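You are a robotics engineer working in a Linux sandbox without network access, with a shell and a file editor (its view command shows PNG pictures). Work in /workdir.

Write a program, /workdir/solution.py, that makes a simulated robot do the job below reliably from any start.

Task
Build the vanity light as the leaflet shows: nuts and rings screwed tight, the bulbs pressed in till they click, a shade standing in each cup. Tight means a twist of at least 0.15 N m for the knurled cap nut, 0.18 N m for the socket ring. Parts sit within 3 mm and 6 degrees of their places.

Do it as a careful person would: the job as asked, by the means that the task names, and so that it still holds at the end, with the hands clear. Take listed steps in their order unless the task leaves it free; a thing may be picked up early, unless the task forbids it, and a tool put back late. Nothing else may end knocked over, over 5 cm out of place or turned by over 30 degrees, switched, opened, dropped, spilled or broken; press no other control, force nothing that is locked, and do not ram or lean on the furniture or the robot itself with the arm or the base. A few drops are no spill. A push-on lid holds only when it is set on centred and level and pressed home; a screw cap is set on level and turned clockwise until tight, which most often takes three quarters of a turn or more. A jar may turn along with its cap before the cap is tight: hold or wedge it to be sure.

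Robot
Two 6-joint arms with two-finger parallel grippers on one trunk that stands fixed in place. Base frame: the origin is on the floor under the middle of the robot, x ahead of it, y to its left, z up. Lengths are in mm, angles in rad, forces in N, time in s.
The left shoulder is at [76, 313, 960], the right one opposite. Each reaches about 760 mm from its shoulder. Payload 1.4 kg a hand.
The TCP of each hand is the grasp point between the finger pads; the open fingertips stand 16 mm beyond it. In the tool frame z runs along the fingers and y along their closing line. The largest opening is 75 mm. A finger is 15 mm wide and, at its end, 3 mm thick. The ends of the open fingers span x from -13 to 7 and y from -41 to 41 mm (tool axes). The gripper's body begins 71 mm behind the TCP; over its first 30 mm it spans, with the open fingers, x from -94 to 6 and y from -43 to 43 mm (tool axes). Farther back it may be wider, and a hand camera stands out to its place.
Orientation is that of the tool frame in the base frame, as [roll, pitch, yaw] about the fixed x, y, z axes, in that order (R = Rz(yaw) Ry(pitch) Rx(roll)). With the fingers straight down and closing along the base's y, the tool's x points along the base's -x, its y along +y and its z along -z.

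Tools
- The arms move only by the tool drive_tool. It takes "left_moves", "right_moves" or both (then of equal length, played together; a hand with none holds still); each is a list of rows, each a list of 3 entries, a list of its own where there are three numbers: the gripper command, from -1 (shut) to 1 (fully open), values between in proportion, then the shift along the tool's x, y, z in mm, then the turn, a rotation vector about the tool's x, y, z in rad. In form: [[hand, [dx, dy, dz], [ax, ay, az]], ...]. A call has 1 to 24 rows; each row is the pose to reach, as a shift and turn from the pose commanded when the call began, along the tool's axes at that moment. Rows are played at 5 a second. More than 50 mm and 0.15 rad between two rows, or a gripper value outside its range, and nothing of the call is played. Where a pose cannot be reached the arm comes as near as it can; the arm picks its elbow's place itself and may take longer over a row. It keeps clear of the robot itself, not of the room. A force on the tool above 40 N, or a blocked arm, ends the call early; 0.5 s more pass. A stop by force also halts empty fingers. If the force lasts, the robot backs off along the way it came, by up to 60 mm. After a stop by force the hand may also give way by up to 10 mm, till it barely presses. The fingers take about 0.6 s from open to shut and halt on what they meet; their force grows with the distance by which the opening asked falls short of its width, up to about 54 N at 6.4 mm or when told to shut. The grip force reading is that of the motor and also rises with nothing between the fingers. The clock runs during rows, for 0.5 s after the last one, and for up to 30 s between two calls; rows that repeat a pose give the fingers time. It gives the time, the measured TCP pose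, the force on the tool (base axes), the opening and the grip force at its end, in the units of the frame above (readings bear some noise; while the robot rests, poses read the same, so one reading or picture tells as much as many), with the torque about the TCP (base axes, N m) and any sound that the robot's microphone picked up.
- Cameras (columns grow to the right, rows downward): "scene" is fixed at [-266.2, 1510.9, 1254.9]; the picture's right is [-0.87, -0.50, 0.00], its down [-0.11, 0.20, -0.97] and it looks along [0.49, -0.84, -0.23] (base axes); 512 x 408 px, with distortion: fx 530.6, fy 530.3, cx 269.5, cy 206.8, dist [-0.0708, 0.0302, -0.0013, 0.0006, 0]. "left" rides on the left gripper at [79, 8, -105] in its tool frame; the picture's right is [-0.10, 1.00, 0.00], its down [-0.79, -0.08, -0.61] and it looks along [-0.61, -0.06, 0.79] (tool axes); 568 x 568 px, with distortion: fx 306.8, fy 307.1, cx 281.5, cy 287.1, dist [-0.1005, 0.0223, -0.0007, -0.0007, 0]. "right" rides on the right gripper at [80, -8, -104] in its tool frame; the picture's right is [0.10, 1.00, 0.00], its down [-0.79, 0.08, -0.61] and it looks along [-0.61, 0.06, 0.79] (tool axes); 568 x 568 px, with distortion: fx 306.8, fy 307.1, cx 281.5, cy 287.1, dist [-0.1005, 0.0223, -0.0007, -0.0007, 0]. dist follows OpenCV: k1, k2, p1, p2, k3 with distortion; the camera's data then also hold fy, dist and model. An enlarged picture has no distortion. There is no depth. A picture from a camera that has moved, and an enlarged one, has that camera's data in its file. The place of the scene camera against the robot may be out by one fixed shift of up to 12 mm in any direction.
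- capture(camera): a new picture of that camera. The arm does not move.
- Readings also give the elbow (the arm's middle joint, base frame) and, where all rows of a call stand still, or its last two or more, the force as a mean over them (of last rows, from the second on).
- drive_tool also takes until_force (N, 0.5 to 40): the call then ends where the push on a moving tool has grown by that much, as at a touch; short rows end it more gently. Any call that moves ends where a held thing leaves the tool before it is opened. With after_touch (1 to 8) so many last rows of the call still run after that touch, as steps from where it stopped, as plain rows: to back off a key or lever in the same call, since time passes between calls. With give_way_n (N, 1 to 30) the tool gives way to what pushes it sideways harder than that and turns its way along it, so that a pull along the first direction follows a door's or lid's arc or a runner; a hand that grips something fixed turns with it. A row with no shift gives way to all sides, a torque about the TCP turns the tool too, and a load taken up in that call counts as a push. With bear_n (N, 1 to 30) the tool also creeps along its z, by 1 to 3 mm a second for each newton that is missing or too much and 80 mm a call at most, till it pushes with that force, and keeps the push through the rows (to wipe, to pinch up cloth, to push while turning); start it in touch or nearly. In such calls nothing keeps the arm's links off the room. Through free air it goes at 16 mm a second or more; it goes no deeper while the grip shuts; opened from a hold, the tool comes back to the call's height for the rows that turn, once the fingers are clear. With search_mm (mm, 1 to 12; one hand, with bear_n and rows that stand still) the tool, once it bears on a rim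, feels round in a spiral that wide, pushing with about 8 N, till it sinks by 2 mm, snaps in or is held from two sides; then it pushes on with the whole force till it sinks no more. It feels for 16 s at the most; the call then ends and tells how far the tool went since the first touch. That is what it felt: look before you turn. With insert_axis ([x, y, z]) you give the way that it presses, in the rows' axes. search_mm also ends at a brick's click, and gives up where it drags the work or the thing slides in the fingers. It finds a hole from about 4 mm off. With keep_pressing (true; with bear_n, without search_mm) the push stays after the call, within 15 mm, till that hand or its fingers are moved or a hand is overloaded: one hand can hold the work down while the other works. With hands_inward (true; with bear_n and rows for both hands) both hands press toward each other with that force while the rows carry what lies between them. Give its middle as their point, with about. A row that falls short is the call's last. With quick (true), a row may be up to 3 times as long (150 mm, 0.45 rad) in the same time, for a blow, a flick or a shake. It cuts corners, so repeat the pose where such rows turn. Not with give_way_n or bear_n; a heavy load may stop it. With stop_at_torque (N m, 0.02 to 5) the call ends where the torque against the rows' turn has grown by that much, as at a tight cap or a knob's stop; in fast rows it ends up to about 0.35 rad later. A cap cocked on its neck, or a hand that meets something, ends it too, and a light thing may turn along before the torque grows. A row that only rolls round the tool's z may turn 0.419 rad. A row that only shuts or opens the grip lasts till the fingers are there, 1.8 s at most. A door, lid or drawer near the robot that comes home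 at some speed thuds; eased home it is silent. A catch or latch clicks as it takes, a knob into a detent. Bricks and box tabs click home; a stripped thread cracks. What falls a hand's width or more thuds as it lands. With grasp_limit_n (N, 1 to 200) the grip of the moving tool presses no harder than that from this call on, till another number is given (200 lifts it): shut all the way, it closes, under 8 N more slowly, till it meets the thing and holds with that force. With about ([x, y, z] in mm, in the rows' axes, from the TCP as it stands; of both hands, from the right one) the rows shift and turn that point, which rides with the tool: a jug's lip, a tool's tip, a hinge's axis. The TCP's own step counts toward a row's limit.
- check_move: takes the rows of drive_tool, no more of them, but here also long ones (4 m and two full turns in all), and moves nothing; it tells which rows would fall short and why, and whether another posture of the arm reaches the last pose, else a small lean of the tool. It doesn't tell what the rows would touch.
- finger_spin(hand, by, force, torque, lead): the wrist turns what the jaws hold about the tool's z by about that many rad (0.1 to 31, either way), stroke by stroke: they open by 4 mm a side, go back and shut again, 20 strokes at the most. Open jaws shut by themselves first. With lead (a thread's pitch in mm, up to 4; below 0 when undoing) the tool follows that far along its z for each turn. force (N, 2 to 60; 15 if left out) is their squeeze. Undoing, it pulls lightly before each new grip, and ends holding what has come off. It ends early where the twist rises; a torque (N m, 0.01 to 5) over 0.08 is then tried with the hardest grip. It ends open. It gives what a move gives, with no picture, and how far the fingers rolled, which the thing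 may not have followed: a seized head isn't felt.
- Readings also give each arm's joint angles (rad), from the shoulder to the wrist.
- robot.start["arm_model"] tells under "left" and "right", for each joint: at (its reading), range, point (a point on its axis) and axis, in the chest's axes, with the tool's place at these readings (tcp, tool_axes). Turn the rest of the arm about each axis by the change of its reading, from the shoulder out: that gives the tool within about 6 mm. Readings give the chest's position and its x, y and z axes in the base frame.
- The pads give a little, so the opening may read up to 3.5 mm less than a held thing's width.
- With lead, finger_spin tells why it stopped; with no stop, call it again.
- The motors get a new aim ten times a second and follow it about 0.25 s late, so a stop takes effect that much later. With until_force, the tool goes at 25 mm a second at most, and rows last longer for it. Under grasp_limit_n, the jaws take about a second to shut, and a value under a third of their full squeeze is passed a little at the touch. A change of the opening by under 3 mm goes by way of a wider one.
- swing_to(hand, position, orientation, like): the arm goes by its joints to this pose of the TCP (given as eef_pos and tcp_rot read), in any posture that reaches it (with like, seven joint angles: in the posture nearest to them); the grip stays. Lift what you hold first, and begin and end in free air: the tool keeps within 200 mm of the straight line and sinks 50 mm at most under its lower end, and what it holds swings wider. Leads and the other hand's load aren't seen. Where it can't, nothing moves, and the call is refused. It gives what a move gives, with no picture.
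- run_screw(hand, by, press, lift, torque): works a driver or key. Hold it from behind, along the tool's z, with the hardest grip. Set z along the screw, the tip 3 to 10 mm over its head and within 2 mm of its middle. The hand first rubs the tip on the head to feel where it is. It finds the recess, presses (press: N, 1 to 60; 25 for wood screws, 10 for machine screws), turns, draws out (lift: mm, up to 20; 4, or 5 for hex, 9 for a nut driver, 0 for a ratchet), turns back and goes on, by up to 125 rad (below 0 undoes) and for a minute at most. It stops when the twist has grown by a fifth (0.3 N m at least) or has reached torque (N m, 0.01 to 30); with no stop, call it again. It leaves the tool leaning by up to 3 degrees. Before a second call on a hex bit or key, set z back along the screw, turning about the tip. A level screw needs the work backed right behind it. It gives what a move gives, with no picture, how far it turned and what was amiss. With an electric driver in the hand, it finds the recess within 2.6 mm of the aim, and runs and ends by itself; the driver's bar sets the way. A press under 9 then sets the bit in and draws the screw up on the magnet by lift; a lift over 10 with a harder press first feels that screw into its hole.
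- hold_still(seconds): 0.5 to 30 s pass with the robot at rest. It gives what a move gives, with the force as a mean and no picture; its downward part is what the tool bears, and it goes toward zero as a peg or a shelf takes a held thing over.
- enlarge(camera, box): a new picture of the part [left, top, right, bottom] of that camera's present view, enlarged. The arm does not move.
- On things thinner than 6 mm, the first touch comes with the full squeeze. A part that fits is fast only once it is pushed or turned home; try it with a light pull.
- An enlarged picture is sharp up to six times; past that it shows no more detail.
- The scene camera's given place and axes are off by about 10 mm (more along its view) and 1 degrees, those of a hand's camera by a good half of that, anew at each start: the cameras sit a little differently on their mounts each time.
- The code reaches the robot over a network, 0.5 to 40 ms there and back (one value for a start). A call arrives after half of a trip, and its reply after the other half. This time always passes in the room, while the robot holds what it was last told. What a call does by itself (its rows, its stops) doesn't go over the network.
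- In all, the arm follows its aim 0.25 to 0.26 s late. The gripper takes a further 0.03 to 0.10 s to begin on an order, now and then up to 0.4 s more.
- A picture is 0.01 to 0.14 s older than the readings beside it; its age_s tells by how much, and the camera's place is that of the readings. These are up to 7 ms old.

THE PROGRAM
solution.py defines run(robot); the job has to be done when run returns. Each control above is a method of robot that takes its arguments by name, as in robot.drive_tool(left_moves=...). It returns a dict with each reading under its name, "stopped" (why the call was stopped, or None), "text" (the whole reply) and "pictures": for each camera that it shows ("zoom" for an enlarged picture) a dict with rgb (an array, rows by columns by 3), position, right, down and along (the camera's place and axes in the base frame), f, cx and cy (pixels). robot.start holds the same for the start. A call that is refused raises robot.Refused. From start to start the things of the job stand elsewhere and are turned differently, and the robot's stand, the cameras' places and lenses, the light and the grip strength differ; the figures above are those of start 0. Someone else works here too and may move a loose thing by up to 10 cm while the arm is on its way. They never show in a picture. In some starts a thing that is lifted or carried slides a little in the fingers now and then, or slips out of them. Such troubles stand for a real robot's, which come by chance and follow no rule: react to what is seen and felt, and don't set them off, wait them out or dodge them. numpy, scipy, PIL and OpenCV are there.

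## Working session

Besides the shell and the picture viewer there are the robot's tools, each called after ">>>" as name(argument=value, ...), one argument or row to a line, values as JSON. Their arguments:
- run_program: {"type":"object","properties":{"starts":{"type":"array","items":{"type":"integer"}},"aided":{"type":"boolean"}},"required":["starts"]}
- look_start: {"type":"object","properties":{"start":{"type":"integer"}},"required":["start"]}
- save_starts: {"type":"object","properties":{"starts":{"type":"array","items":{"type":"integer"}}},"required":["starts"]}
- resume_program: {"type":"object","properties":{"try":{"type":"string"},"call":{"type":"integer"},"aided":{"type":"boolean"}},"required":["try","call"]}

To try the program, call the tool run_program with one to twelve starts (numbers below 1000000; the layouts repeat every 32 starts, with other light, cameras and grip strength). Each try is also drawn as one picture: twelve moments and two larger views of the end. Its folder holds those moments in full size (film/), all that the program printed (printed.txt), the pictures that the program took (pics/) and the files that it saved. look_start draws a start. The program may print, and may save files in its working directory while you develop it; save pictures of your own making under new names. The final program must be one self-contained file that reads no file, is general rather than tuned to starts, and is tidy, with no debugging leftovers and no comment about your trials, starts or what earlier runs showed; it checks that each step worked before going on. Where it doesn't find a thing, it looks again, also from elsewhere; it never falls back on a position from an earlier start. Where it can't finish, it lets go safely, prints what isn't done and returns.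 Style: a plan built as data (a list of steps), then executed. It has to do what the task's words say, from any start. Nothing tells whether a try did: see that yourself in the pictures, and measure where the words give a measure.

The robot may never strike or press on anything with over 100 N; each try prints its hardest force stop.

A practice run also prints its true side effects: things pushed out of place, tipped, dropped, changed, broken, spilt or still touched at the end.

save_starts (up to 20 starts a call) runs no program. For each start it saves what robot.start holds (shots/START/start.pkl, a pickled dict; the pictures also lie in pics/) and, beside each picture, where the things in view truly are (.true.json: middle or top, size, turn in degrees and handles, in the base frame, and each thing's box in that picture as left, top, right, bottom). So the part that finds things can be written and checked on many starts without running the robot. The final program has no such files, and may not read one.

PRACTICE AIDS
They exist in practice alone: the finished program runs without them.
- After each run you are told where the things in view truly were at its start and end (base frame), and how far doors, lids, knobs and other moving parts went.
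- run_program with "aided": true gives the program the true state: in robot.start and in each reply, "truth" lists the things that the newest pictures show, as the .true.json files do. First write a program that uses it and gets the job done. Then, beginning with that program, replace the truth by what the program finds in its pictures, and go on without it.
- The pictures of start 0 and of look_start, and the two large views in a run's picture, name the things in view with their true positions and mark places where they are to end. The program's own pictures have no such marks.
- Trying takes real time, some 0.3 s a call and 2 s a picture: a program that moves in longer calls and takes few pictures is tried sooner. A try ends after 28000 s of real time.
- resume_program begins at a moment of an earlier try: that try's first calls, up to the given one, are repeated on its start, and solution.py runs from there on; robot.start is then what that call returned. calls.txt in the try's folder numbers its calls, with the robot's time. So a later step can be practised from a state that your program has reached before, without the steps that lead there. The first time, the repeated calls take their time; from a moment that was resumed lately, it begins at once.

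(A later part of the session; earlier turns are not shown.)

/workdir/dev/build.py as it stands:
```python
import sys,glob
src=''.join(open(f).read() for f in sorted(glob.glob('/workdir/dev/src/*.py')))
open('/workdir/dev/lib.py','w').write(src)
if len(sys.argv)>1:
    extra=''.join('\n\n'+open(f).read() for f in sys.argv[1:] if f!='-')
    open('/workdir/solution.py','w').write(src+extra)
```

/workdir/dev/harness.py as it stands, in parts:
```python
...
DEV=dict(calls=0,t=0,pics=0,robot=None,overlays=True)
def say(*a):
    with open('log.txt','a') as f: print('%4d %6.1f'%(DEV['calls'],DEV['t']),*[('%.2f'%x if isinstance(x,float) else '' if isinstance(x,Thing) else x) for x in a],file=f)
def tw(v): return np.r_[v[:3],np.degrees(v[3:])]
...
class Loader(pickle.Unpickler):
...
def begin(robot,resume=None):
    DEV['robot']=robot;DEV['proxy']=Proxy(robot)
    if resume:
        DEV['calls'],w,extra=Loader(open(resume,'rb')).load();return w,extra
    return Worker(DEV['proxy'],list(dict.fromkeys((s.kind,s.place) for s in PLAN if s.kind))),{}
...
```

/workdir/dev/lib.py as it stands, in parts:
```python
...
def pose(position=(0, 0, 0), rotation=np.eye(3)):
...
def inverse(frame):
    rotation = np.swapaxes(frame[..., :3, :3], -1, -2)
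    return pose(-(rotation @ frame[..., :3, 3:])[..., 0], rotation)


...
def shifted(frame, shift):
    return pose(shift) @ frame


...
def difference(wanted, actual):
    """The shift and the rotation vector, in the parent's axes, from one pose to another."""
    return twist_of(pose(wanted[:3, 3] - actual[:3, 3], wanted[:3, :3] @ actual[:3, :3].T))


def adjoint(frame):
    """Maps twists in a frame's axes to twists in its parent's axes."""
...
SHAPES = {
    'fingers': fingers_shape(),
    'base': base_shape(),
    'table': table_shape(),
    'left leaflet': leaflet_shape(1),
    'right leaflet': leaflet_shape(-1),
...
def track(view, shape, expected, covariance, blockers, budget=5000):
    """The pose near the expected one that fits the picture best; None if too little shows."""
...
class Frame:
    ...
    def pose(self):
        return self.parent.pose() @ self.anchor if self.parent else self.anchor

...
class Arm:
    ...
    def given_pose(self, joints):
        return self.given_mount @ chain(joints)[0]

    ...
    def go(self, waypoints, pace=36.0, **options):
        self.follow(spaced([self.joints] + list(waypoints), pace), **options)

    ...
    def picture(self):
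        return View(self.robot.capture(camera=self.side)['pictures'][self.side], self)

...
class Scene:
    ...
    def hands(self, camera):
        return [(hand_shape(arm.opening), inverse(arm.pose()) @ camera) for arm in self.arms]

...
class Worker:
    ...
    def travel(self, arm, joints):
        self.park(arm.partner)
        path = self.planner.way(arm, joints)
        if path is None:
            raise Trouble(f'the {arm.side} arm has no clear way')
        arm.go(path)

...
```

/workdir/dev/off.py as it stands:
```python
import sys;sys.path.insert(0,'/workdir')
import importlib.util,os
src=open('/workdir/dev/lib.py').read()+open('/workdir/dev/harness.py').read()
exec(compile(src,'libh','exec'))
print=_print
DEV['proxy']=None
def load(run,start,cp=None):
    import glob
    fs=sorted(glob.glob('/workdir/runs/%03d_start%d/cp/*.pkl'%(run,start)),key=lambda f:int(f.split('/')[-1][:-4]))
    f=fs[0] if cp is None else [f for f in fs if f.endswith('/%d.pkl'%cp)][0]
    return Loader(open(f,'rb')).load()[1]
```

```bash
cd /workdir/dev; cat > x14.py <<'E'
@guarded
def run(robot):
    w,_=begin(robot,'/workdir/runs/032_start7/cp/40.pkl');s=w.scene;arm=s.arms[1]
    w.travel(arm,np.array([238,850,-576,-738,555,1237])/1e3)
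    for k,q in enumerate([[238,850,-576,-738,555,1237],[232,950,-770,-600,560,1239],[232,1050,-957,-475,562,1239],[232,1100,-1060,-380,562,1239],[232,1050,-957,-680,562,1239],[232,1100,-1060,-680,562,1239],[232,850,-576,-475,562,1239],[232,850,-576,-330,562,1239],[232,850,-576,-330,0,1239],[232,850,-576,-330,0,0]]):
        arm.go([np.array(q)/1e3],20,rest=3)
        v=arm.picture();r=DEV['last'];cam=arm.camera.pose();best=None
        for i in range(14):
            B=shifted(s.base.pose(),s.random.normal(size=3)*[8,3,5]);root=adjoint(inverse(B)@arm.pose())*[3,3,3,.02,.02,.02]
            fit=track(v,SHAPES['base'],inverse(cam)@B,root@root.T,s.hands(cam),3000)
            if fit and (best is None or fit.quality>best.quality): best=fit
        true=s.base.pose()@inverse(best.pose)@inverse(arm.camera.anchor)
        say('Q',(arm.joints*1e3).round(),'lag',((arm.aim-arm.joints)*1e3).round(),'F',arm.reply['right_contact_force'],'fit %.2f'%best.quality,tw(difference(true,arm.pose())).round(1),arm.reply.get('chest position'))
        if k in (0,3): DEV['proxy'].enlarge(camera='scene',box=[170,90,370,290])
E
python3 build.py harness.py x14.py; sed -n 38,42p ../runs/032_start7/calls.txt
```

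```text
38 59.9 s capture
39 62.1 s drive_tool
40 62.1 s capture
41 89.1 s drive_tool
42 89.1 s capture
```

>>> resume_program(
  try="032_start7",
  call=40,
  aided=true,
)

```text
start 7: the program ran to its end; ended at 81 s after 18 calls; force stops 1, the hardest at 40 N; side effects: none; picture: runs/035_start7/film.png
truly, at the start (base frame, mm): cover bar middle [362.0, -94.0, 744.0], turned -91.0 degrees; stem sleeve middle [488.0, 120.0, 750.0], turned 16.0 degrees; shade cup middle [483.0, 199.0, 748.0], turned -75.0 degrees; opal shade middle [437.0, -401.0, 782.0], turned -23.0 degrees; stem sleeve middle [538.0, -11.0, 750.0], turned 102.0 degrees; shade cup middle [585.0, 182.0, 748.0], turned 116.0 degrees; opal shade middle [539.0, -348.0, 782.0], turned -103.0 degrees; stem sleeve middle [429.0, -103.0, 750.0], turned -87.0 degrees; shade cup middle [752.0, 201.0, 748.0], turned 22.0 degrees; opal shade middle [452.0, -250.0, 782.0], turned -102.0 degrees; knurled cap nut middle [437.0, 64.0, 749.0], turned -51.0 degrees; knurled cap nut middle [428.0, -312.0, 749.0], turned -113.0 degrees; socket ring middle [433.0, -41.0, 753.0], turned -102.0 degrees; capsule bulb middle [549.0, -166.0, 766.0], turned -112.0 degrees; socket ring middle [352.0, -341.0, 753.0], turned -35.0 degrees; capsule bulb middle [530.0, -102.0, 766.0], turned -112.0 degrees
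truly, at the end (base frame, mm): cover bar middle [362.0, -94.0, 744.0], turned -91.0 degrees; stem sleeve middle [488.0, 120.0, 750.0], turned 16.0 degrees; shade cup middle [483.0, 199.0, 748.0], turned -75.0 degrees; opal shade middle [437.0, -401.0, 782.0], turned -23.0 degrees; stem sleeve middle [538.0, -11.0, 750.0], turned 102.0 degrees; shade cup middle [585.0, 182.0, 748.0], turned 116.0 degrees; opal shade middle [539.0, -348.0, 782.0], turned -103.0 degrees; stem sleeve middle [429.0, -103.0, 750.0], turned -87.0 degrees; opal shade middle [452.0, -250.0, 782.0], turned -102.0 degrees; knurled cap nut middle [437.0, 64.0, 749.0], turned -51.0 degrees; knurled cap nut middle [428.0, -312.0, 749.0], turned -113.0 degrees; socket ring middle [433.0, -41.0, 753.0], turned -102.0 degrees; capsule bulb middle [549.0, -166.0, 766.0], turned -112.0 degrees; socket ring middle [352.0, -341.0, 753.0], turned -35.0 degrees; capsule bulb middle [530.0, -102.0, 766.0], turned -112.0 degrees; socket ring middle [442.0, -163.0, 753.0], turned -82.0 degrees
ve
    raise Trouble(f'the {self.side} arm was stopped: {reply["stopped"] or "out of reach"}')
DEVMAIN.Trouble: the right arm was stopped: stopped in row 1 (right hand): the force on the tool passed its limit at 40 N (the readings are from after the stop); the commanded pose is now the measured one
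```

```bash
cd /workdir/dev; W=250 ./lg 35 7 40 70 "TRUTH|scene|stops so far| mv " | cut -c1-250; ls ../runs/035_start7/pics ../runs/035_start7/film | tr '\n' ' '
```

```text
 43 66.8 Q [236 846 -578 -733 553 1237] lag [-2 25 -17 10 13 11] F [-9.5 -1.3 -2.2] fit 0.71 [-0.6 -0.8 -0.7 -0 -0.3 0.2] [0.0 -0.0 959.9]
 46 68.9 Q [234 944 -765 -602 553 1239] lag [-7 27 -24 17 18 11] F [-8.6 -1.9 -2.0] fit 0.69 [-3.1 -0.4 -1.6 0.1 -0.3 0.2] [0.0 -0.0 959.9]
 48 70.9 Q [234 1051 -959 -467 555 1239] lag [-7 20 -17 7 18 0] F [-9.2 -2.4 -2.2] fit 0.22 [4.9 -3.7 1.3 0.4 0.5 0.2] [0.0 -0.0 959.9]
 50 72.9 Q [234 1094 -1015 -381 560 1239] lag [-6 27 -64 16 13 -0] F [-19.5 -2.8 -4.6] fit 0.67 [-15.3 -3.2 -6.3 0 -0.3 0.3] [0.0 -0.0 959.9]
 53 75.7 Q [233 1053 -951 -681 560 1239] lag [-6 -30 7 -14 13 0] F [9.0 1.6 1.0] fit 0.74 [-8.3 -2.1 -5.3 -0.2 0.2 0.3] [0.0 -0.0 959.9]
 55 78.1 Q [233 1128 -1024 -645 560 1239] lag [-5 -7 -55 -20 13 -0] F [-22.8 -4.2 -7.1] fit 0.21 [-8.1 7.3 -4.6 -0.9 3.8 -0 ] [0.0 -0.0 959.9]
 58 80.6 TROUBLE in follow the right arm was stopped: stopped in row 1 (right hand): the force on the tool passed its limit at 40 N (the readings are from after the stop); the commanded pose is now the measured one
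 58 80.6 Traceback (most recent call last):
 raise Trouble(f'the {self.side} arm was stopped: {reply["stopped"] or "out of reach"}')
DEVMAIN.Trouble: the right arm was stopped: stopped in row 1 (right hand): the force on the tool passed its limit at 40 N (the readings are from after the stop); the commanded pose is now the measured one
../runs/035_start7/film: 00_62s.png 01_62s.png 02_67s.png 03_67s.png 04_67s.png 05_73s.png 06_73s.png 07_78s.png 08_78s.png 09_78s.png 10_81s.png 11_81s.png  ../runs/035_start7/pics: 051_right.json 051_right.png 054_right.json 054_right.png 055_zoom.json 055_zoom.png 058_right.json 058_right.png 060_right.json 060_right.png 063_right.json 063_right.png 064_zoom.json 064_zoom.png 066_right.json 066_right.png 069_right.json 069_right.png 
```

```bash
cd /workdir/runs/035_start7; python3 -c "
from PIL import Image
ims=[Image.open(f).convert('RGB') for f in ('pics/055_zoom.png','pics/064_zoom.png','film/03_67s.png','film/06_73s.png')]
o=Image.new('RGB',(1280,910))
o.paste(ims[0].resize((510,510)),(0,0));o.paste(ims[1].resize((510,510)),(640,0));o.paste(ims[2],(0,510));o.paste(ims[3],(640,510));o.save('/workdir/view/m.png')"
```

```text
(no output)
```

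View /workdir/view/m.png

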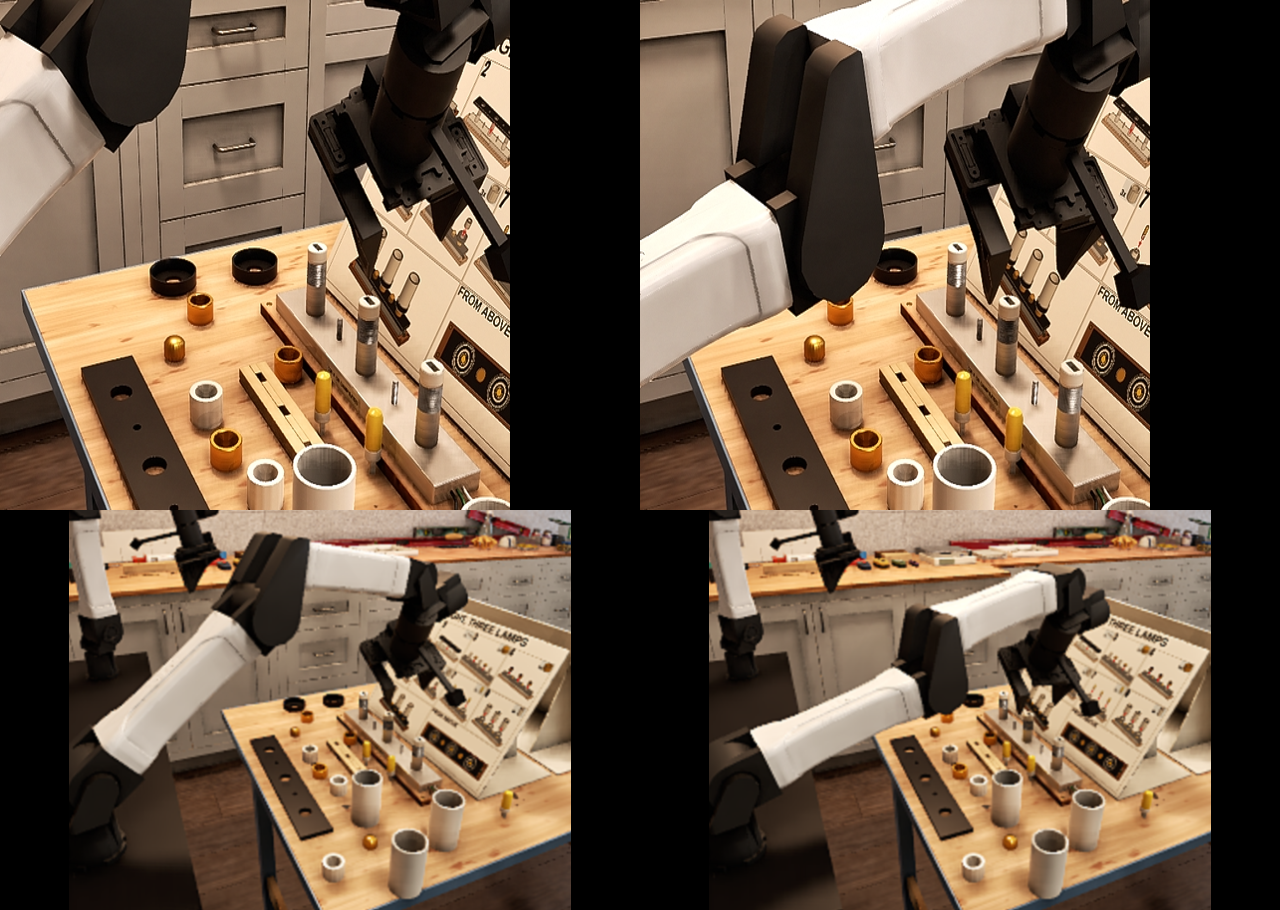

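```bash
cd /workdir/dev; cat > p11.py <<'E'
exec(open('/workdir/dev/off.py').read())
import glob
rows=[]
for d in sorted(glob.glob('/workdir/runs/03[24]_start*')+glob.glob('/workdir/runs/029_start*')):
    fs=sorted(glob.glob(d+'/cp/*.pkl'),key=lambda f:int(f.split('/')[-1][:-4]))
    w=Loader(open(fs[-1],'rb')).load()[1];s=w.scene;b=s.base.pose()[:3,3];tb=np.array([np.round((b[0]-40)/50)*50+40,np.round((b[1]-20)/50)*50+20,740])
    for a in s.arms:
        m=a.mount.pose()[:3,3]-a.given_mount[:3,3]+tb-b
        q=np.array([-0.45*a.sign,0.7,0,-1.3,0,0]);e=(a.pose(q)-a.given_pose(q))[:3,3]+tb-b
        if a.side=='right' or 0: print(d[-11:],a.side[0],'mount',m.round(0),'off',(a.errors[0]*1e3).round(0),'tcp err',e.round(0))
        rows.append(np.r_[m,a.errors[0]*1e3,a.sign])
R=np.array(rows);print(np.corrcoef(R[:,:9].T).round(1)[:3])
E
python3 p11.py
```

```text
/029_start0 r mount [ 3.  4. -1.] off [  3.  -7.  -1.  27. -30. -22.] tcp err [-2. -2. -3.]
029_start10 r mount [ 3. -2. -1.] off [-1. -8.  2.  6. 19.  4.] tcp err [-1. -3. -1.]
029_start13 r mount [-1. -1. -1.] off [ 4. -6. -2. -5.  2. 20.] tcp err [-1. -1.  0.]
029_start14 r mount [-9. -2.  1.] off [  8.  -1.   6. -38. -11. -14.] tcp err [-5.  3.  4.]
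/029_start3 r mount [ 1.  0. -3.] off [ 10. -12. -10.  19. -32. -43.] tcp err [-2.  1. -1.]
/029_start6 r mount [-12.  -9.   0.] off [ -7.   6.  -7. -52.  57. -23.] tcp err [-4.  1.  8.]
/029_start8 r mount [17. -3. -4.] off [-12.  -2. -11.  78.  42. -25.] tcp err [  0. -10. -11.]
/029_start9 r mount [16.  2. -1.] off [  7.  -2.   9.  64. -20.  38.] tcp err [ 0. -9. -9.]
/032_start1 r mount [ 6.  3. -1.] off [-4.  5. -1. 32. -5. -6.] tcp err [-1. -4. -4.]
032_start11 r mount [-7. -7.  1.] off [  6.  -9.   1. -38.   9. -67.] tcp err [-4.  3.  5.]
032_start12 r mount [-2. -1. -2.] off [  7.  -7.   4.  -9. -20. -57.] tcp err [-3.  1.  1.]
032_start14 r mount [-8. -1. -3.] off [  5.  -7.  -3. -26. -11. -12.] tcp err [-2.  2.  5.]
/032_start2 r mount [-1.  5.  0.] off [ 10. -10.   6.  -2. -48. -10.] tcp err [-2.  1.  0.]
/032_start4 r mount [-5. -1.  1.] off [  2.  -5.   2. -24.  15.  74.] tcp err [-2.  1.  2.]
/032_start5 r mount [ 6.  0. -2.] off [  4.   5.   1.  18.   1.  66.] tcp err [ 2. -5. -4.]
/032_start7 r mount [24.  3. -2.] off [-6. -5.  8. 82.  9. 55.] tcp err [  3. -13. -12.]
034_start15 r mount [10.  1. -2.] off [  2. -13.  13.  32.  -9. -37.] tcp err [-1. -5. -5.]
034_start33 r mount [ 7.  2. -2.] off [-2.  2.  1. 34. -5. -9.] tcp err [-0. -4. -4.]
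034_start39 r mount [21.  4. -8.] off [-12.  -0.  -8. 101.  12.  57.] tcp err [  4. -13. -12.]
034_start41 r mount [16.  4. -2.] off [  3.   2.   7.  66. -20.  38.] tcp err [  0.  -8. -10.]
034_start42 r mount [ 2. -2. -1.] off [-2. -5. -1.  7. 19.  4.] tcp err [-1. -3. -2.]
034_start43 r mount [-7. -6.  1.] off [  4.  -8.  -2. -37.   9. -66.] tcp err [-3.  2.  5.]
034_start44 r mount [-2. -1. -2.] off [  7. -11.   4.  -9. -20. -59.] tcp err [-2.  1.  2.]
034_start46 r mount [-8. -1. -2.] off [  5.  -4.  -8. -24. -10.  -6.] tcp err [-3.  2.  6.]
[[ 1.   0.6 -0.5 -0.2  0.1  0.1  1.  -0.2  0.4]
 [ 0.6  1.  -0.4  0.1  0.1  0.2  0.6 -0.7  0.5]
 [-0.5 -0.4  1.   0.3  0.   0.3 -0.6  0.  -0.3]]
```

```bash
cd /workdir/dev; ls; wc -l src/*.py; cat src/a_geometry.py
```

```text
_e.py
build.py
c1.pkl
c1.py
c2.py
c3.py
c3_14.pkl
c3_2.pkl
c3_9.pkl
c4.py
ed.py
f1.py
f2.py
f3.py
g1.pkl
g1.py
g2.py
g3.pkl
g3.py
gfit.py
harness.py
k1.py
k2.py
k3.py
kin.py
kin0.py
lg
lib.py
mont.py
off.py
ov.py
p1.py
p10.py
p11.py
p2.py
p3.py
p4.py
p5.py
p6.py
p7.py
p8.py
p9.py
q1.py
q10.py
q2.py
q3.py
q4.py
q5.py
q6.py
q7.py
q8.pkl
q8.py
q9.py
r1.pkl
r1.py
r2.py
r3.py
s1.py
s2.py
s3.py
s4.py
sm
src
src_v1
src_v2
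src_v3
src_v4
src_v5
src_v6
t1.py
t2.py
t3.py
t4.py
t5.py
tile.py
tmp
tr
u.py
v1.py
v2.py
v3.py
v4.py
v5.py
v6.py
vis0.py
x1.py
x10.py
x11.py
x12.py
x13.py
x14.py
x2.py
x3.py
x4.py
x5.py
x6.py
x7.py
x8.py
x9.py
x_survey.py
xfull.py
   174 src/a_geometry.py
   255 src/b_shapes.py
   154 src/c_vision.py
    98 src/d_belief.py
   295 src/e_arm.py
   131 src/f_scene.py
   243 src/g_survey.py
   284 src/h_planning.py
   469 src/i_skills.py
    79 src/j_plan.py
  2182 total
"""Builds the three-lamp vanity light.

The hand cameras find the parts by the outlines of their known shapes. One
Kalman filter holds the poses of all things together with the errors of both
arms, so every picture also calibrates the robot. The job itself is the list
PLAN at the end. Lengths are in mm, angles in rad, forces in N.
"""
from collections import Counter, namedtuple
from contextlib import suppress
from itertools import permutations, product

import cv2
import numpy as np
from scipy.spatial import ConvexHull
from scipy.spatial.distance import cdist
from scipy.spatial.transform import Rotation

cv2.setNumThreads(1)

TABLE_HEIGHT = 740.0
AHEAD, LEFT, UP = np.eye(3)


class Trouble(Exception):
    """A step did not go as planned; it may work when tried again."""


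class Slip(Trouble):
    """What the fingers held has moved in them or left them."""


# --------------------------------------------------------------------------
# Poses and twists
# --------------------------------------------------------------------------

def turn(vector):
    """Rotation matrices of rotation vectors."""
    vector = np.array(vector, float)
    matrices = Rotation.from_rotvec(vector.reshape(-1, 3)).as_matrix()
    return matrices.reshape(vector.shape[:-1] + (3, 3))


def about(axis, angle):
    return turn(np.multiply.outer(angle, axis))


def pose(position=(0, 0, 0), rotation=np.eye(3)):
    count = np.broadcast_shapes(np.shape(position)[:-1], np.shape(rotation)[:-2])
    result = np.zeros(count + (4, 4))
    result[..., :3, :3] = rotation
    result[..., :3, 3] = position
    result[..., 3, 3] = 1
    return result


def inverse(frame):
    rotation = np.swapaxes(frame[..., :3, :3], -1, -2)
    return pose(-(rotation @ frame[..., :3, 3:])[..., 0], rotation)


def carry(frame, points):
    """Points of a frame (or of a stack of frames) in its parent's axes."""
    moved = points @ np.swapaxes(frame[..., :3, :3], -1, -2)
    return moved + (frame[:3, 3] if frame.ndim == 2 else frame[..., None, :3, 3])


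def shifted(frame, shift):
    return pose(shift) @ frame


def twisted(twist):
    """The pose reached by a shift and a rotation vector."""
    return pose(twist[..., :3], turn(twist[..., 3:]))


def twist_of(frame):
    return np.r_[frame[:3, 3], Rotation.from_matrix(frame[:3, :3]).as_rotvec()]


def difference(wanted, actual):
    """The shift and the rotation vector, in the parent's axes, from one pose to another."""
    return twist_of(pose(wanted[:3, 3] - actual[:3, 3], wanted[:3, :3] @ actual[:3, :3].T))


def adjoint(frame):
    """Maps twists in a frame's axes to twists in its parent's axes."""
    rotation = frame[:3, :3]
    result = np.zeros((6, 6))
    result[:3, :3] = result[3:, 3:] = rotation
    result[:3, 3:] = np.cross(frame[:3, 3], rotation.T).T
    return result


def length(vectors):
    return np.sqrt(np.einsum('...i,...i', vectors, vectors))


def unit(vectors):
    return vectors / (length(vectors)[..., None] + 1e-12)


def tool_axes(heading, tilt, lean=0.0):
    """Fingers down, tilted outward along the heading, then leant to a side."""
    return about(UP, heading) @ about(AHEAD, lean) @ about(-LEFT, tilt) @ np.diag([-1.0, 1.0, -1.0])


# --------------------------------------------------------------------------
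# Arm geometry. Joints: base yaw, shoulder, elbow, wrist pitch, swing, roll.
# --------------------------------------------------------------------------

SHOULDER_OUT, UPPER_ARM, FOREARM, WRIST_DROP = 20.0, 264.0, np.array([245.0, 0.0, 60.0]), 74.0
WRIST_TO_TCP = np.array([44.0, 0.0, 166.3])
STRAIGHT_ELBOW = -np.arctan2(FOREARM[0], FOREARM[2])
JOINT_LOW = np.array([-1.9, -1.45, STRAIGHT_ELBOW + 0.16, -3.04, -1.47, -2.0])
JOINT_HIGH = np.array([1.9, 1.95, 1.35, -0.1, 1.47, 2.0])
DOWNWARD = np.diag([-1.0, 1.0, -1.0])


def chain(joints):
    """Tool pose and each joint's point and axis, seen from the arm's mount."""
    q = np.moveaxis(np.asarray(joints), -1, 0)
    plane = about(UP, q[0])
    upper, fore, wrist = plane @ about(LEFT, np.cumsum(q[1:4], 0))
    swung = wrist @ about(AHEAD, q[4])
    axes = swung @ about(UP, q[5]) @ DOWNWARD
    shoulder = plane[..., 0] * SHOULDER_OUT
    elbow = shoulder + upper[..., 2] * UPPER_ARM
    knuckle = elbow + fore @ FOREARM
    centre = knuckle - wrist[..., 2] * WRIST_DROP
    points = np.stack([0 * shoulder, shoulder, elbow, knuckle, centre, centre], -2)
    hinges = np.stack([plane[..., 2]] + [plane[..., 1]] * 3 + [wrist[..., 0], swung[..., 2]], -2)
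    return pose(centre + axes @ WRIST_TO_TCP, axes), points, hinges


def joint_twists(joints):
    """The tool's twist for a unit turn of each joint, seen from the mount."""
    _, points, hinges = chain(joints)
    return np.vstack([np.cross(points, hinges).T, hinges.T])


def joints_for(tool, least_bend=0.0):
    """Joints for tool poses seen from the mount; the tool falls short where the elbow would have to be straighter."""
    axes = tool[..., :3, :3]
    centre = tool[..., :3, 3] - axes @ WRIST_TO_TCP
    yaw = np.arctan2(centre[..., 1], centre[..., 0])
    wrist = about(UP, -yaw) @ axes @ DOWNWARD
    pitch = np.arctan2(wrist[..., 0, 2], wrist[..., 2, 2])
    swing = -np.arcsin(np.clip(wrist[..., 1, 2], -1, 1))
    roll = np.arctan2(wrist[..., 1, 0], wrist[..., 1, 1])
    out = length(centre[..., :2]) - SHOULDER_OUT + WRIST_DROP * np.sin(pitch)
    up = centre[..., 2] + WRIST_DROP * np.cos(pitch)
    fore = length(FOREARM)
    bend = np.arccos(np.clip((out ** 2 + up ** 2 - UPPER_ARM ** 2 - fore ** 2) / (2 * UPPER_ARM * fore), -1, np.cos(least_bend)))
    shoulder = np.arctan2(out, up) - np.arctan2(fore * np.sin(bend), UPPER_ARM + fore * np.cos(bend))
    elbow = bend + STRAIGHT_ELBOW
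    return np.stack([yaw, shoulder, elbow, pitch - shoulder - elbow, swing, roll], -1)


def joint_room(joints):
    """How far the joints are from the nearest limit; negative beyond it."""
    return np.minimum(joints - JOINT_LOW, JOINT_HIGH - joints).min(-1)


def gravity_torques(joints):
    """The torques (N m) that the arm's own weight puts on its joints."""
    tool, points, hinges = chain(joints)
    hand = tool[..., :3, 3] + tool[..., :3, :3] @ [-35.0, 0.0, -110.0]
    links = [(1, 1.2, points[..., 1:3, :].mean(-2)), (2, 1.0, points[..., 2:4, :].mean(-2)),
             (3, 0.4, points[..., 3:5, :].mean(-2)), (5, 1.0, hand)]
    torques = 0
    for last_joint, mass, centre in links:
        moments = np.cross(centre[..., None, :] - points, -0.00981 * mass * UP)
        torques = torques + (moments * hinges).sum(-1) * (np.arange(6) <= last_joint)
    return torques
```

```bash
cd /workdir/dev; cat src/d_belief.py src/e_arm.py
```

```text
# --------------------------------------------------------------------------
# What is believed: a Kalman filter over the poses of things and the arms' errors
# --------------------------------------------------------------------------

class Belief:
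    def __init__(self):
        self.covariance = np.zeros((0, 0))
        self.members = []

    def enrol(self, member, size):
        """Adds unknowns that belong to a member and returns their place."""
        known = len(self.covariance)
        self.covariance = np.pad(self.covariance, (0, size))
        self.members.append(member)
        return slice(known, known + size)

    def renew(self, block, covariance, keep=0.0):
        """Forgets what was known about a block, but for the part to keep."""
        self.covariance[block] *= keep
        self.covariance[:, block] *= keep
        self.covariance[block, block] += (1 - keep ** 2) * covariance

    def relation(self, camera, thing):
        """A thing's pose in a camera's axes, and how its twist depends on the unknowns."""
        sensitivity = adjoint(inverse(thing.pose())) @ (thing.sensitivity() - camera.sensitivity())
        return inverse(camera.pose()) @ thing.pose(), sensitivity

    def learn(self, camera, thing, sighting):
        taken = np.zeros(len(self.covariance))
        for _ in range(3):
            expected, sensitivity = self.relation(camera, thing)
            shared = self.covariance @ sensitivity.T
            gain = shared @ np.linalg.inv(np.eye(6) + sighting.information @ sensitivity @ shared)
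            surprise = twist_of(inverse(expected) @ sighting.pose) + sensitivity @ taken
            step = gain @ (sighting.information @ surprise + sighting.gradient) - taken
            for member in self.members:
                member.absorb(step[member.block])
            taken += step
        self.covariance -= gain @ sighting.information @ shared.T
        self.covariance = (self.covariance + self.covariance.T) / 2


class Frame:
    """An uncertain pose that stands in the room or rides on a parent."""

    def __init__(self, belief, where, spread, parent=None, axes=None):
        self.belief = belief
        self.block = belief.enrol(self, 6)
        self.put(where, spread, parent, axes)

    def put(self, where, spread, parent=None, axes=None):
        """Sets the pose anew; the spread is that of a twist in `axes`, upright ones by default."""
        self.parent = parent
        self.anchor = inverse(parent.pose()) @ where if parent else where
        self.belief.renew(self.block, np.zeros((6, 6)))
        self.loosen(spread, axes)

    def loosen(self, spread, axes=None):
        where = self.pose()
        root = adjoint(inverse(where) @ (pose(where[:3, 3]) if axes is None else axes)) * spread
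        self.belief.covariance[self.block, self.block] += root @ root.T

    def spin(self, angle):
        """Turns the frame about its own z."""
        spin = pose(rotation=about(UP, angle))
        self.anchor, change, covariance = self.anchor @ spin, adjoint(inverse(spin)), self.belief.covariance
        covariance[self.block] = change @ covariance[self.block]
        covariance[:, self.block] = covariance[:, self.block] @ change.T

    def pose(self):
        return self.parent.pose() @ self.anchor if self.parent else self.anchor

    def sensitivity(self):
        """The twist in the room for a unit change of each unknown."""
        result = self.parent.sensitivity() if self.parent else np.zeros((6, len(self.belief.covariance)))
        result[:, self.block] += adjoint(self.pose())
        return result

    def absorb(self, step):
        self.anchor = self.anchor @ twisted(step)


def on_table(shift, yaw=0.002):
    """The spread of a thing that rests on a level surface."""
    return np.array([shift, shift, 0.1, 0.002, 0.002, yaw])


class Thing(Frame):
    def __init__(self, belief, kind, where, spread, parent=None):
        super().__init__(belief, where, spread, parent)
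        self.kind, self.shape = kind, SHAPES[kind]
        self.radius = BOUNDS[kind][1]
        self.fitted, self.examined, self.clicked, self.came_from = False, False, False, None

    def middle(self):
        return carry(self.pose(), BOUNDS[self.kind][0])


# --------------------------------------------------------------------------
# One arm: where it truly is, and how to move it in spite of its friction
# --------------------------------------------------------------------------

OFFSET_SPREAD = np.array([0.015, 0.015, 0.015, 0.045, 0.045, 0.045])
SAG = np.array([1, 1, 0.7, 8.5, 12, 4]) / 1000  # rad per N m, beyond what the motors read
SAG_SPREAD = np.array([0.5, 0.5, 0.8, 3, 5, 7]) / 1000
WOBBLE_SPREAD = np.array([0.0011, 0.0013, 0.0016, 0.002, 0.002, 0.002])  # play and reading noise
FRICTION_LAG = np.array([4.5, 24, 16, 15, 11, 11]) / 1000  # how far a moving joint trails its aim
RESTING_LAG = np.array([0, -3, -3, 0, 0, 0]) / 1000
STIFFNESS = np.array([80, 80, 80, 10, 10, 10])  # N m per rad
SHOULDER = np.array([0, 1, 0, 0, 0, 0]) * 0.1
SMOOTH_JOINTS = np.array([1, 0, 0, 1, 1, 1]) * 0.1  # the shoulder and the elbow stick and then jump
WEIGHTS = {'bar': 1.8, 'shade': 0.8}
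ROW_SHIFT, ROW_TURN, ROWS_PER_CALL = 48.0, 0.145, 24


def spaced(waypoints, pace):
    """Joints along a path, one set a row, at most `pace` mm apart and slower at both ends."""
    waypoints = np.array(waypoints)
    fine = np.vstack([waypoints[:1]] + [np.linspace(a, b, 9)[1:] for a, b in zip(waypoints, waypoints[1:])])
    travel = np.r_[0, np.cumsum(row_sizes(fine) + 1e-9)]
    rows = int(travel[-1] / pace) + 2
    speed = np.minimum(1, np.minimum(np.arange(rows) + 1, rows - np.arange(rows)) / 2)
    marks = np.cumsum(speed) / speed.sum() * travel[-1]
    return np.array([np.interp(marks, travel, column) for column in fine.T]).T


def row_sizes(path):
    """The tool's steps along a path of joints; a turn counts like the shift that takes as long."""
    tools = chain(path)[0]
    steps = inverse(tools[:-1]) @ tools[1:]
    turns = Rotation.from_matrix(steps[:, :3, :3]).magnitude()
    return np.maximum(length(steps[:, :3, 3]), turns * ROW_SHIFT / ROW_TURN)


class Arm:
    """`joints` are as read and `aim` as commanded; `pose` is the tool's believed true pose."""

    def __init__(self, robot, side, belief):
        self.robot, self.side, self.belief = robot, side, belief
        self.sign = 1 if side == 'left' else -1
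        self.given_mount = pose((60, 300 * self.sign, 960))
        self.mount = Frame(belief, self.given_mount, (12, 7, 7, 0.01, 0.014, 0.003))
        self.block = belief.enrol(self, 18)
        self.errors = np.outer([0, 1, 0], SAG)  # offset, sag and wobble of each joint
        belief.renew(self.block, np.diag(np.r_[OFFSET_SPREAD, SAG_SPREAD, WOBBLE_SPREAD] ** 2))
        self.joints, self.opening = self.read_joints(robot.start), robot.start[side + '_grip_width']
        self.aim, self.grip = self.joints, FULL_OPENING
        self.held, self.partner, self.calibrated = None, None, False
        self.refused = np.zeros((0, 6))  # postures beyond which the robot would not go
        self.mishaps = np.zeros((0, 6))  # postures in which the present step went wrong
        picture = robot.start['pictures'][side]
        axes = Rotation.from_matrix(np.c_[picture['right'], picture['down'], picture['along']]).as_matrix()
        lens = self.pose() @ inverse(self.given_pose(self.joints)) @ pose(picture['position'], axes)
        self.wide = View(picture, self)
        self.camera = Frame(belief, lens, (4, 4, 10, 0.006, 0.006, 0.006), self, lens)

    # Where the arm is

    def given_pose(self, joints):
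        return self.given_mount @ chain(joints)[0]

    def true_joints(self, joints):
        offset, sag, wobble = self.errors
        return joints + offset + sag * gravity_torques(joints) + wobble

    def pose(self, joints=None):
        return self.mount.pose() @ chain(self.true_joints(self.joints if joints is None else joints))[0]

    def solve(self, tool, least_bend=0.0):
        """The joint readings at which the tool truly has this pose."""
        true = joints_for(inverse(self.mount.pose()) @ tool, least_bend)
        guess = 2 * true - self.true_joints(true)
        return guess + true - self.true_joints(guess)

    def bulk(self, joints):
        """Centres and radii of a few large balls that hold the whole arm."""
        tool, points, _ = chain(self.true_joints(joints))
        centres = np.concatenate([LINK_BALLS[:, :6] @ points, carry(tool, BULKY_HAND[:, :3])], -2)
        return carry(self.mount.pose(), centres), np.r_[LINK_BALLS[:, 6], BULKY_HAND[:, 3]]

    def balls(self, joints, opening, load=None):
        """Centres and radii of many small balls that fill the arm and its load."""
        tool, points, _ = chain(self.true_joints(joints))
        load = np.zeros((0, 3)) if load is None else load
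        hand = np.vstack([HAND_BALLS[:, :3] + np.outer(HAND_BALLS[:, 4], LEFT) * opening / 2, load])
        centres = np.concatenate([LINK_BALLS[:, :6] @ points, carry(tool, hand)], -2)
        radii = np.r_[LINK_BALLS[:, 6], HAND_BALLS[:, 3] + SPARE_ROOM, np.zeros(len(load))]
        return carry(self.mount.pose(), centres), radii

    def twists(self, joints):
        return adjoint(self.mount.pose()) @ joint_twists(self.true_joints(joints))

    def trimmed(self, riding, wanted, tolerances, leeway):
        """Joints that bring a frame riding on the tool near a pose; each joint moves only by about its leeway."""
        joints = self.joints
        for _ in range(3):
            at = self.pose(joints) @ riding
            slopes = adjoint(pose(-at[:3, 3])) @ self.twists(joints) / np.c_[tolerances]
            gone = slopes @ (joints - self.joints) + difference(wanted, at) / tolerances
            slopes = slopes * leeway
            joints = self.joints + leeway * np.linalg.solve(slopes.T @ slopes + np.eye(6), slopes.T @ gone)
        return joints

    def sensitivity(self):
        result, twists = self.mount.sensitivity(), self.twists(self.joints)
        result[:, self.block] += np.hstack([twists, twists * gravity_torques(self.joints), twists])
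        return result

    def absorb(self, step):
        self.errors += step.reshape(3, 6)

    def read_joints(self, reply):
        """The joints that fit both the angle readings and the pose reading."""
        angles = np.array(reply[self.side + '_joint angles'])[[0, 1, 3, 4, 5, 6]]
        joints = (angles - np.array([0, 0, 1, 1, 1, 0]) * np.pi / 2) * [-self.sign, 1, 1, 1, self.sign, self.sign]
        axes = Rotation.from_euler('xyz', reply[self.side + '_tcp_rot']).as_matrix()
        tool, scale = chain(joints)[0], np.repeat([0.003, 1], 3)
        miss = twist_of(inverse(self.given_mount @ tool) @ pose(reply[self.side + '_eef_pos'], axes)) * scale
        slopes = scale[:, None] * (adjoint(inverse(tool)) @ joint_twists(joints))
        return joints + np.linalg.solve(slopes.T @ slopes + np.eye(6), slopes.T @ miss)

    def assume(self, joints, opening):
        """Takes the arm to be at these joints; the farther it went, the more its wobble changed."""
        moved = length(joints - self.joints)
        keep = np.exp(-moved / 0.3 - min(40 * moved, 0.16))
        self.belief.renew(slice(self.block.stop - 6, self.block.stop), np.diag(WOBBLE_SPREAD ** 2), keep)
        self.errors[2] *= keep
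        self.joints, self.opening = joints, opening

    def doubt(self):
        """Allows for the arm being farther from where it is believed than is usual."""
        wobble = slice(self.block.stop - 6, self.block.stop)
        self.belief.covariance[wobble, wobble] += np.diag(4 * WOBBLE_SPREAD) ** 2

    def note(self, reply):
        self.assume(self.read_joints(reply), reply[self.side + '_grip_width'])
        self.reply = reply

    # How it moves

    def rows(self, aims, grips):
        """The rows of drive_tool that lead from the present aim through these."""
        steps = [twist_of(step) for step in inverse(chain(self.aim)[0]) @ chain(aims)[0]]
        return [[2 * grip / FULL_OPENING - 1, step[:3].tolist(), step[3:].tolist()] for grip, step in zip(grips, steps)]

    def drive(self, aims, grips=None, **options):
        """Commands these joints and openings, a row each; by default the grip stays."""
        rows = np.c_[np.vstack([self.aim, aims]), np.r_[self.grip, [self.grip] * len(aims) if grips is None else grips]]
        rows[:, 2] = np.maximum(rows[:, 2], STRAIGHT_ELBOW + 0.05)
        while (long := np.flatnonzero(row_sizes(rows[:, :6]) > ROW_SHIFT)).size:
            rows = np.insert(rows, long + 1, (rows[long] + rows[long + 1]) / 2, 0)
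        for some in np.array_split(rows[1:], (len(rows) - 2) // ROWS_PER_CALL + 1):
            reply = self.robot.drive_tool(**{self.side + '_moves': self.rows(some[:, :6], some[:, 6])}, **options)
            self.note(reply)
            self.partner.note(reply)
            self.aim, self.grip = some[-1, :6], some[-1, 6]
            if self.held:
                self.held.clicked |= any(sound in reply['text'] for sound in ('snap', 'click'))
                self.held.clicked &= 'heard: pop' not in reply['text']
            if 'out of reach' in reply['text']:
                self.refused = np.vstack([self.refused, self.joints])
            if reply['stopped'] or 'out of reach' in reply['text']:
                self.catch_up()
                self.partner.catch_up()
                if 'left the tool' in reply['text']:
                    raise Slip(f'the {self.side} hand lost its hold')
                raise Trouble(f'the {self.side} arm was stopped: {reply["stopped"] or "out of reach"}')

    def catch_up(self):
        """Commands the arm to just where it is, as a stop leaves the commanded pose unknown."""
        self.aim = self.joints
        position, orientation, angles = (list(self.reply[f'{self.side}_{name}']) for name in ('eef_pos', 'tcp_rot', 'joint angles'))
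        with suppress(self.robot.Refused):
            self.note(self.robot.swing_to(hand=self.side, position=position, orientation=orientation, like=angles))

    def lead(self, joints, force):
        """How far the aim has to lie beyond these joints to bear the load and press with a force."""
        if not self.held:
            return RESTING_LAG
        slopes = self.slopes(self.held.anchor[:3, 3], joints)
        return RESTING_LAG + (force + WEIGHTS.get(self.held.kind, 0.2) * UP) @ slopes / 1000 / STIFFNESS

    def aims(self, path, force=0.0):
        """The aims that make the readings follow these joints: each moving joint is led by its friction lag."""
        at, way, aims = self.joints, np.zeros(6), []
        for joints in path:
            moving = np.abs(joints - at) > 0.0005
            way, at = np.where(moving, np.sign(joints - at), way), np.where(moving, joints, at)
            aims.append(joints + way * FRICTION_LAG + self.lead(joints, force))
        return aims

    def follow(self, path, force=0.0, rest=1):
        aims = self.aims(path, force)
        self.drive(aims + aims[-1:] * rest)

    def go(self, waypoints, pace=36.0, **options):
        self.follow(spaced([self.joints] + list(waypoints), pace), **options)

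    def glide(self, tool, pace=10.0, rest=2, **options):
        """Goes straight to a tool pose."""
        start = self.pose()
        step = twist_of(inverse(start) @ tool)
        self.go(self.solve(start @ twisted(np.outer(np.linspace(0, 1, 5)[1:], step))), pace, rest=rest, **options)

    def steady(self, joints):
        """Shakes the smooth joints free of their friction, ever less, so that they come to rest as asked."""
        joints = np.where(SMOOTH_JOINTS, joints, self.joints)
        shake = np.outer(np.r_[np.linspace(2.0, 0.7, 14) * np.resize([1, 1, -1, -1], 14), 0], FRICTION_LAG * (SMOOTH_JOINTS > 0))
        self.drive(joints + self.lead(joints, 0) + shake)

    def slopes(self, point, joints):
        """How a point that rides on the tool moves with each joint."""
        return (adjoint(pose(-carry(self.pose(joints), point))) @ self.twists(joints))[:3]

    def shoulder_turn(self, depth, joints=None):
        """The change of the joints by which the shoulder alone lowers the tool."""
        return -depth / self.slopes(PINCH, self.joints if joints is None else joints)[2, 1] * (SHOULDER > 0)

    def before_sinking(self, tool, depth):
        joints = self.solve(tool)
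        return self.pose(joints - self.shoulder_turn(depth, joints))

    def sink(self, depth):
        """Lowers the tool by the shoulder alone, and pushes on if friction holds it back."""
        goal = self.joints + self.shoulder_turn(depth)
        self.follow(np.linspace(self.joints, goal, 4)[1:])
        for _ in range(4):
            missing = ((self.pose() - self.pose(goal)) @ pose(PINCH))[2, 3]
            if missing < 1.5:
                return
            self.drive([self.aim + self.shoulder_turn(min(missing, 4))] * 2)

    def drag(self, start, way, distance, push):
        """Sets the carried part down at a posture and slides it along a level way, pushing lightly and shaking."""
        slopes = self.slopes(self.held.anchor[:3, 3], start)
        self.steady(start)
        landed = start + self.lead(start, 0) + FRICTION_LAG * (SHOULDER > 0)
        pushing = start + self.lead(start, -push * UP) + FRICTION_LAG * (SHOULDER > 0)
        onward = np.linalg.pinv(slopes * [1, 1, 0, 1, 0, 0]) @ way
        sway = FRICTION_LAG * [1.6, 0, 0, 0, 1.6 * np.sign(slopes[:, 0] @ slopes[:, 4]), 1.3]
        sliding = pushing + np.outer(np.linspace(0, distance, 17), onward) + np.outer(np.resize([1, 1, -1, -1], 17), sway)
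        self.drive(np.vstack([np.linspace(self.aim, landed, 5)[1:], np.linspace(landed, pushing, 4)[1:], sliding]))

    def wriggle(self, joints, force=0.0):
        """Goes to a posture and pushes down there, while the wrist shakes the carried part free of friction and ledges."""
        share = np.minimum(np.arange(1, 13) / 8, 1)
        lag = np.sign((joints - self.joints).round(3)) * FRICTION_LAG * (SMOOTH_JOINTS == 0)
        lag[1] = FRICTION_LAG[1] if force else lag[1]
        lead = self.lead(joints, -force * UP) + lag
        shake = np.outer([1.6, 1.6, -1.6, -1.6] * 2 + [1.2, -1.2, 0, 0], FRICTION_LAG * (SMOOTH_JOINTS > 0))
        leads = lead + np.outer(np.maximum(1 - 2 * share, 0), self.aim - self.joints - lead)
        self.drive(self.joints + np.outer(share, joints - self.joints) + leads + shake)

    def twist(self):
        """The torque that resists a clockwise turn, seen from above, with the joints' friction in it."""
        return self.reply[self.side + '_wrist_torque'][2]

    def turn_shut(self, path, opening):
        """Shuts the fingers and follows a path; returns the twist at its end, endless if they slipped."""
        aims = [self.aim] + self.aims(spaced(path, 46))
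        try:
            self.drive(aims + aims[-1:], [opening] * (len(aims) + 1), grasp_limit_n=200)
        except Slip:
            return np.inf
        return self.twist()

    def release(self, opening, path=()):
        """Stops pushing, opens the fingers and then follows a path."""
        for _ in range(3):
            aims = self.aims([self.joints, self.joints, *path])
            try:
                return self.drive(aims, [self.grip] + [min(opening, FULL_OPENING)] * (len(aims) - 1))
            except Slip:
                self.grip = min(opening, FULL_OPENING)

    def set_grip(self, opening, force=None):
        self.grip = float(np.clip(opening, 0, FULL_OPENING))
        self.drive([self.aim], **({'grasp_limit_n': force} if force else {}))

    # What it sees

    def picture(self):
        return View(self.robot.capture(camera=self.side)['pictures'][self.side], self)

    def close_up(self, point, span):
        """An enlarged picture of `span` mm around a point."""
        seen, wide = carry(inverse(self.camera.pose()), point), self.wide
        half = np.clip(wide.focal[0] * span / 2 / length(seen), wide.size[0] / 12, wide.size[0] / 2 - 1)
        middle = np.clip(wide.project(seen), half, wide.size - half)
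        box = np.r_[middle - half, middle + half].round().tolist()
        return View(self.robot.enlarge(camera=self.side, box=box)['pictures']['zoom'], self)
```

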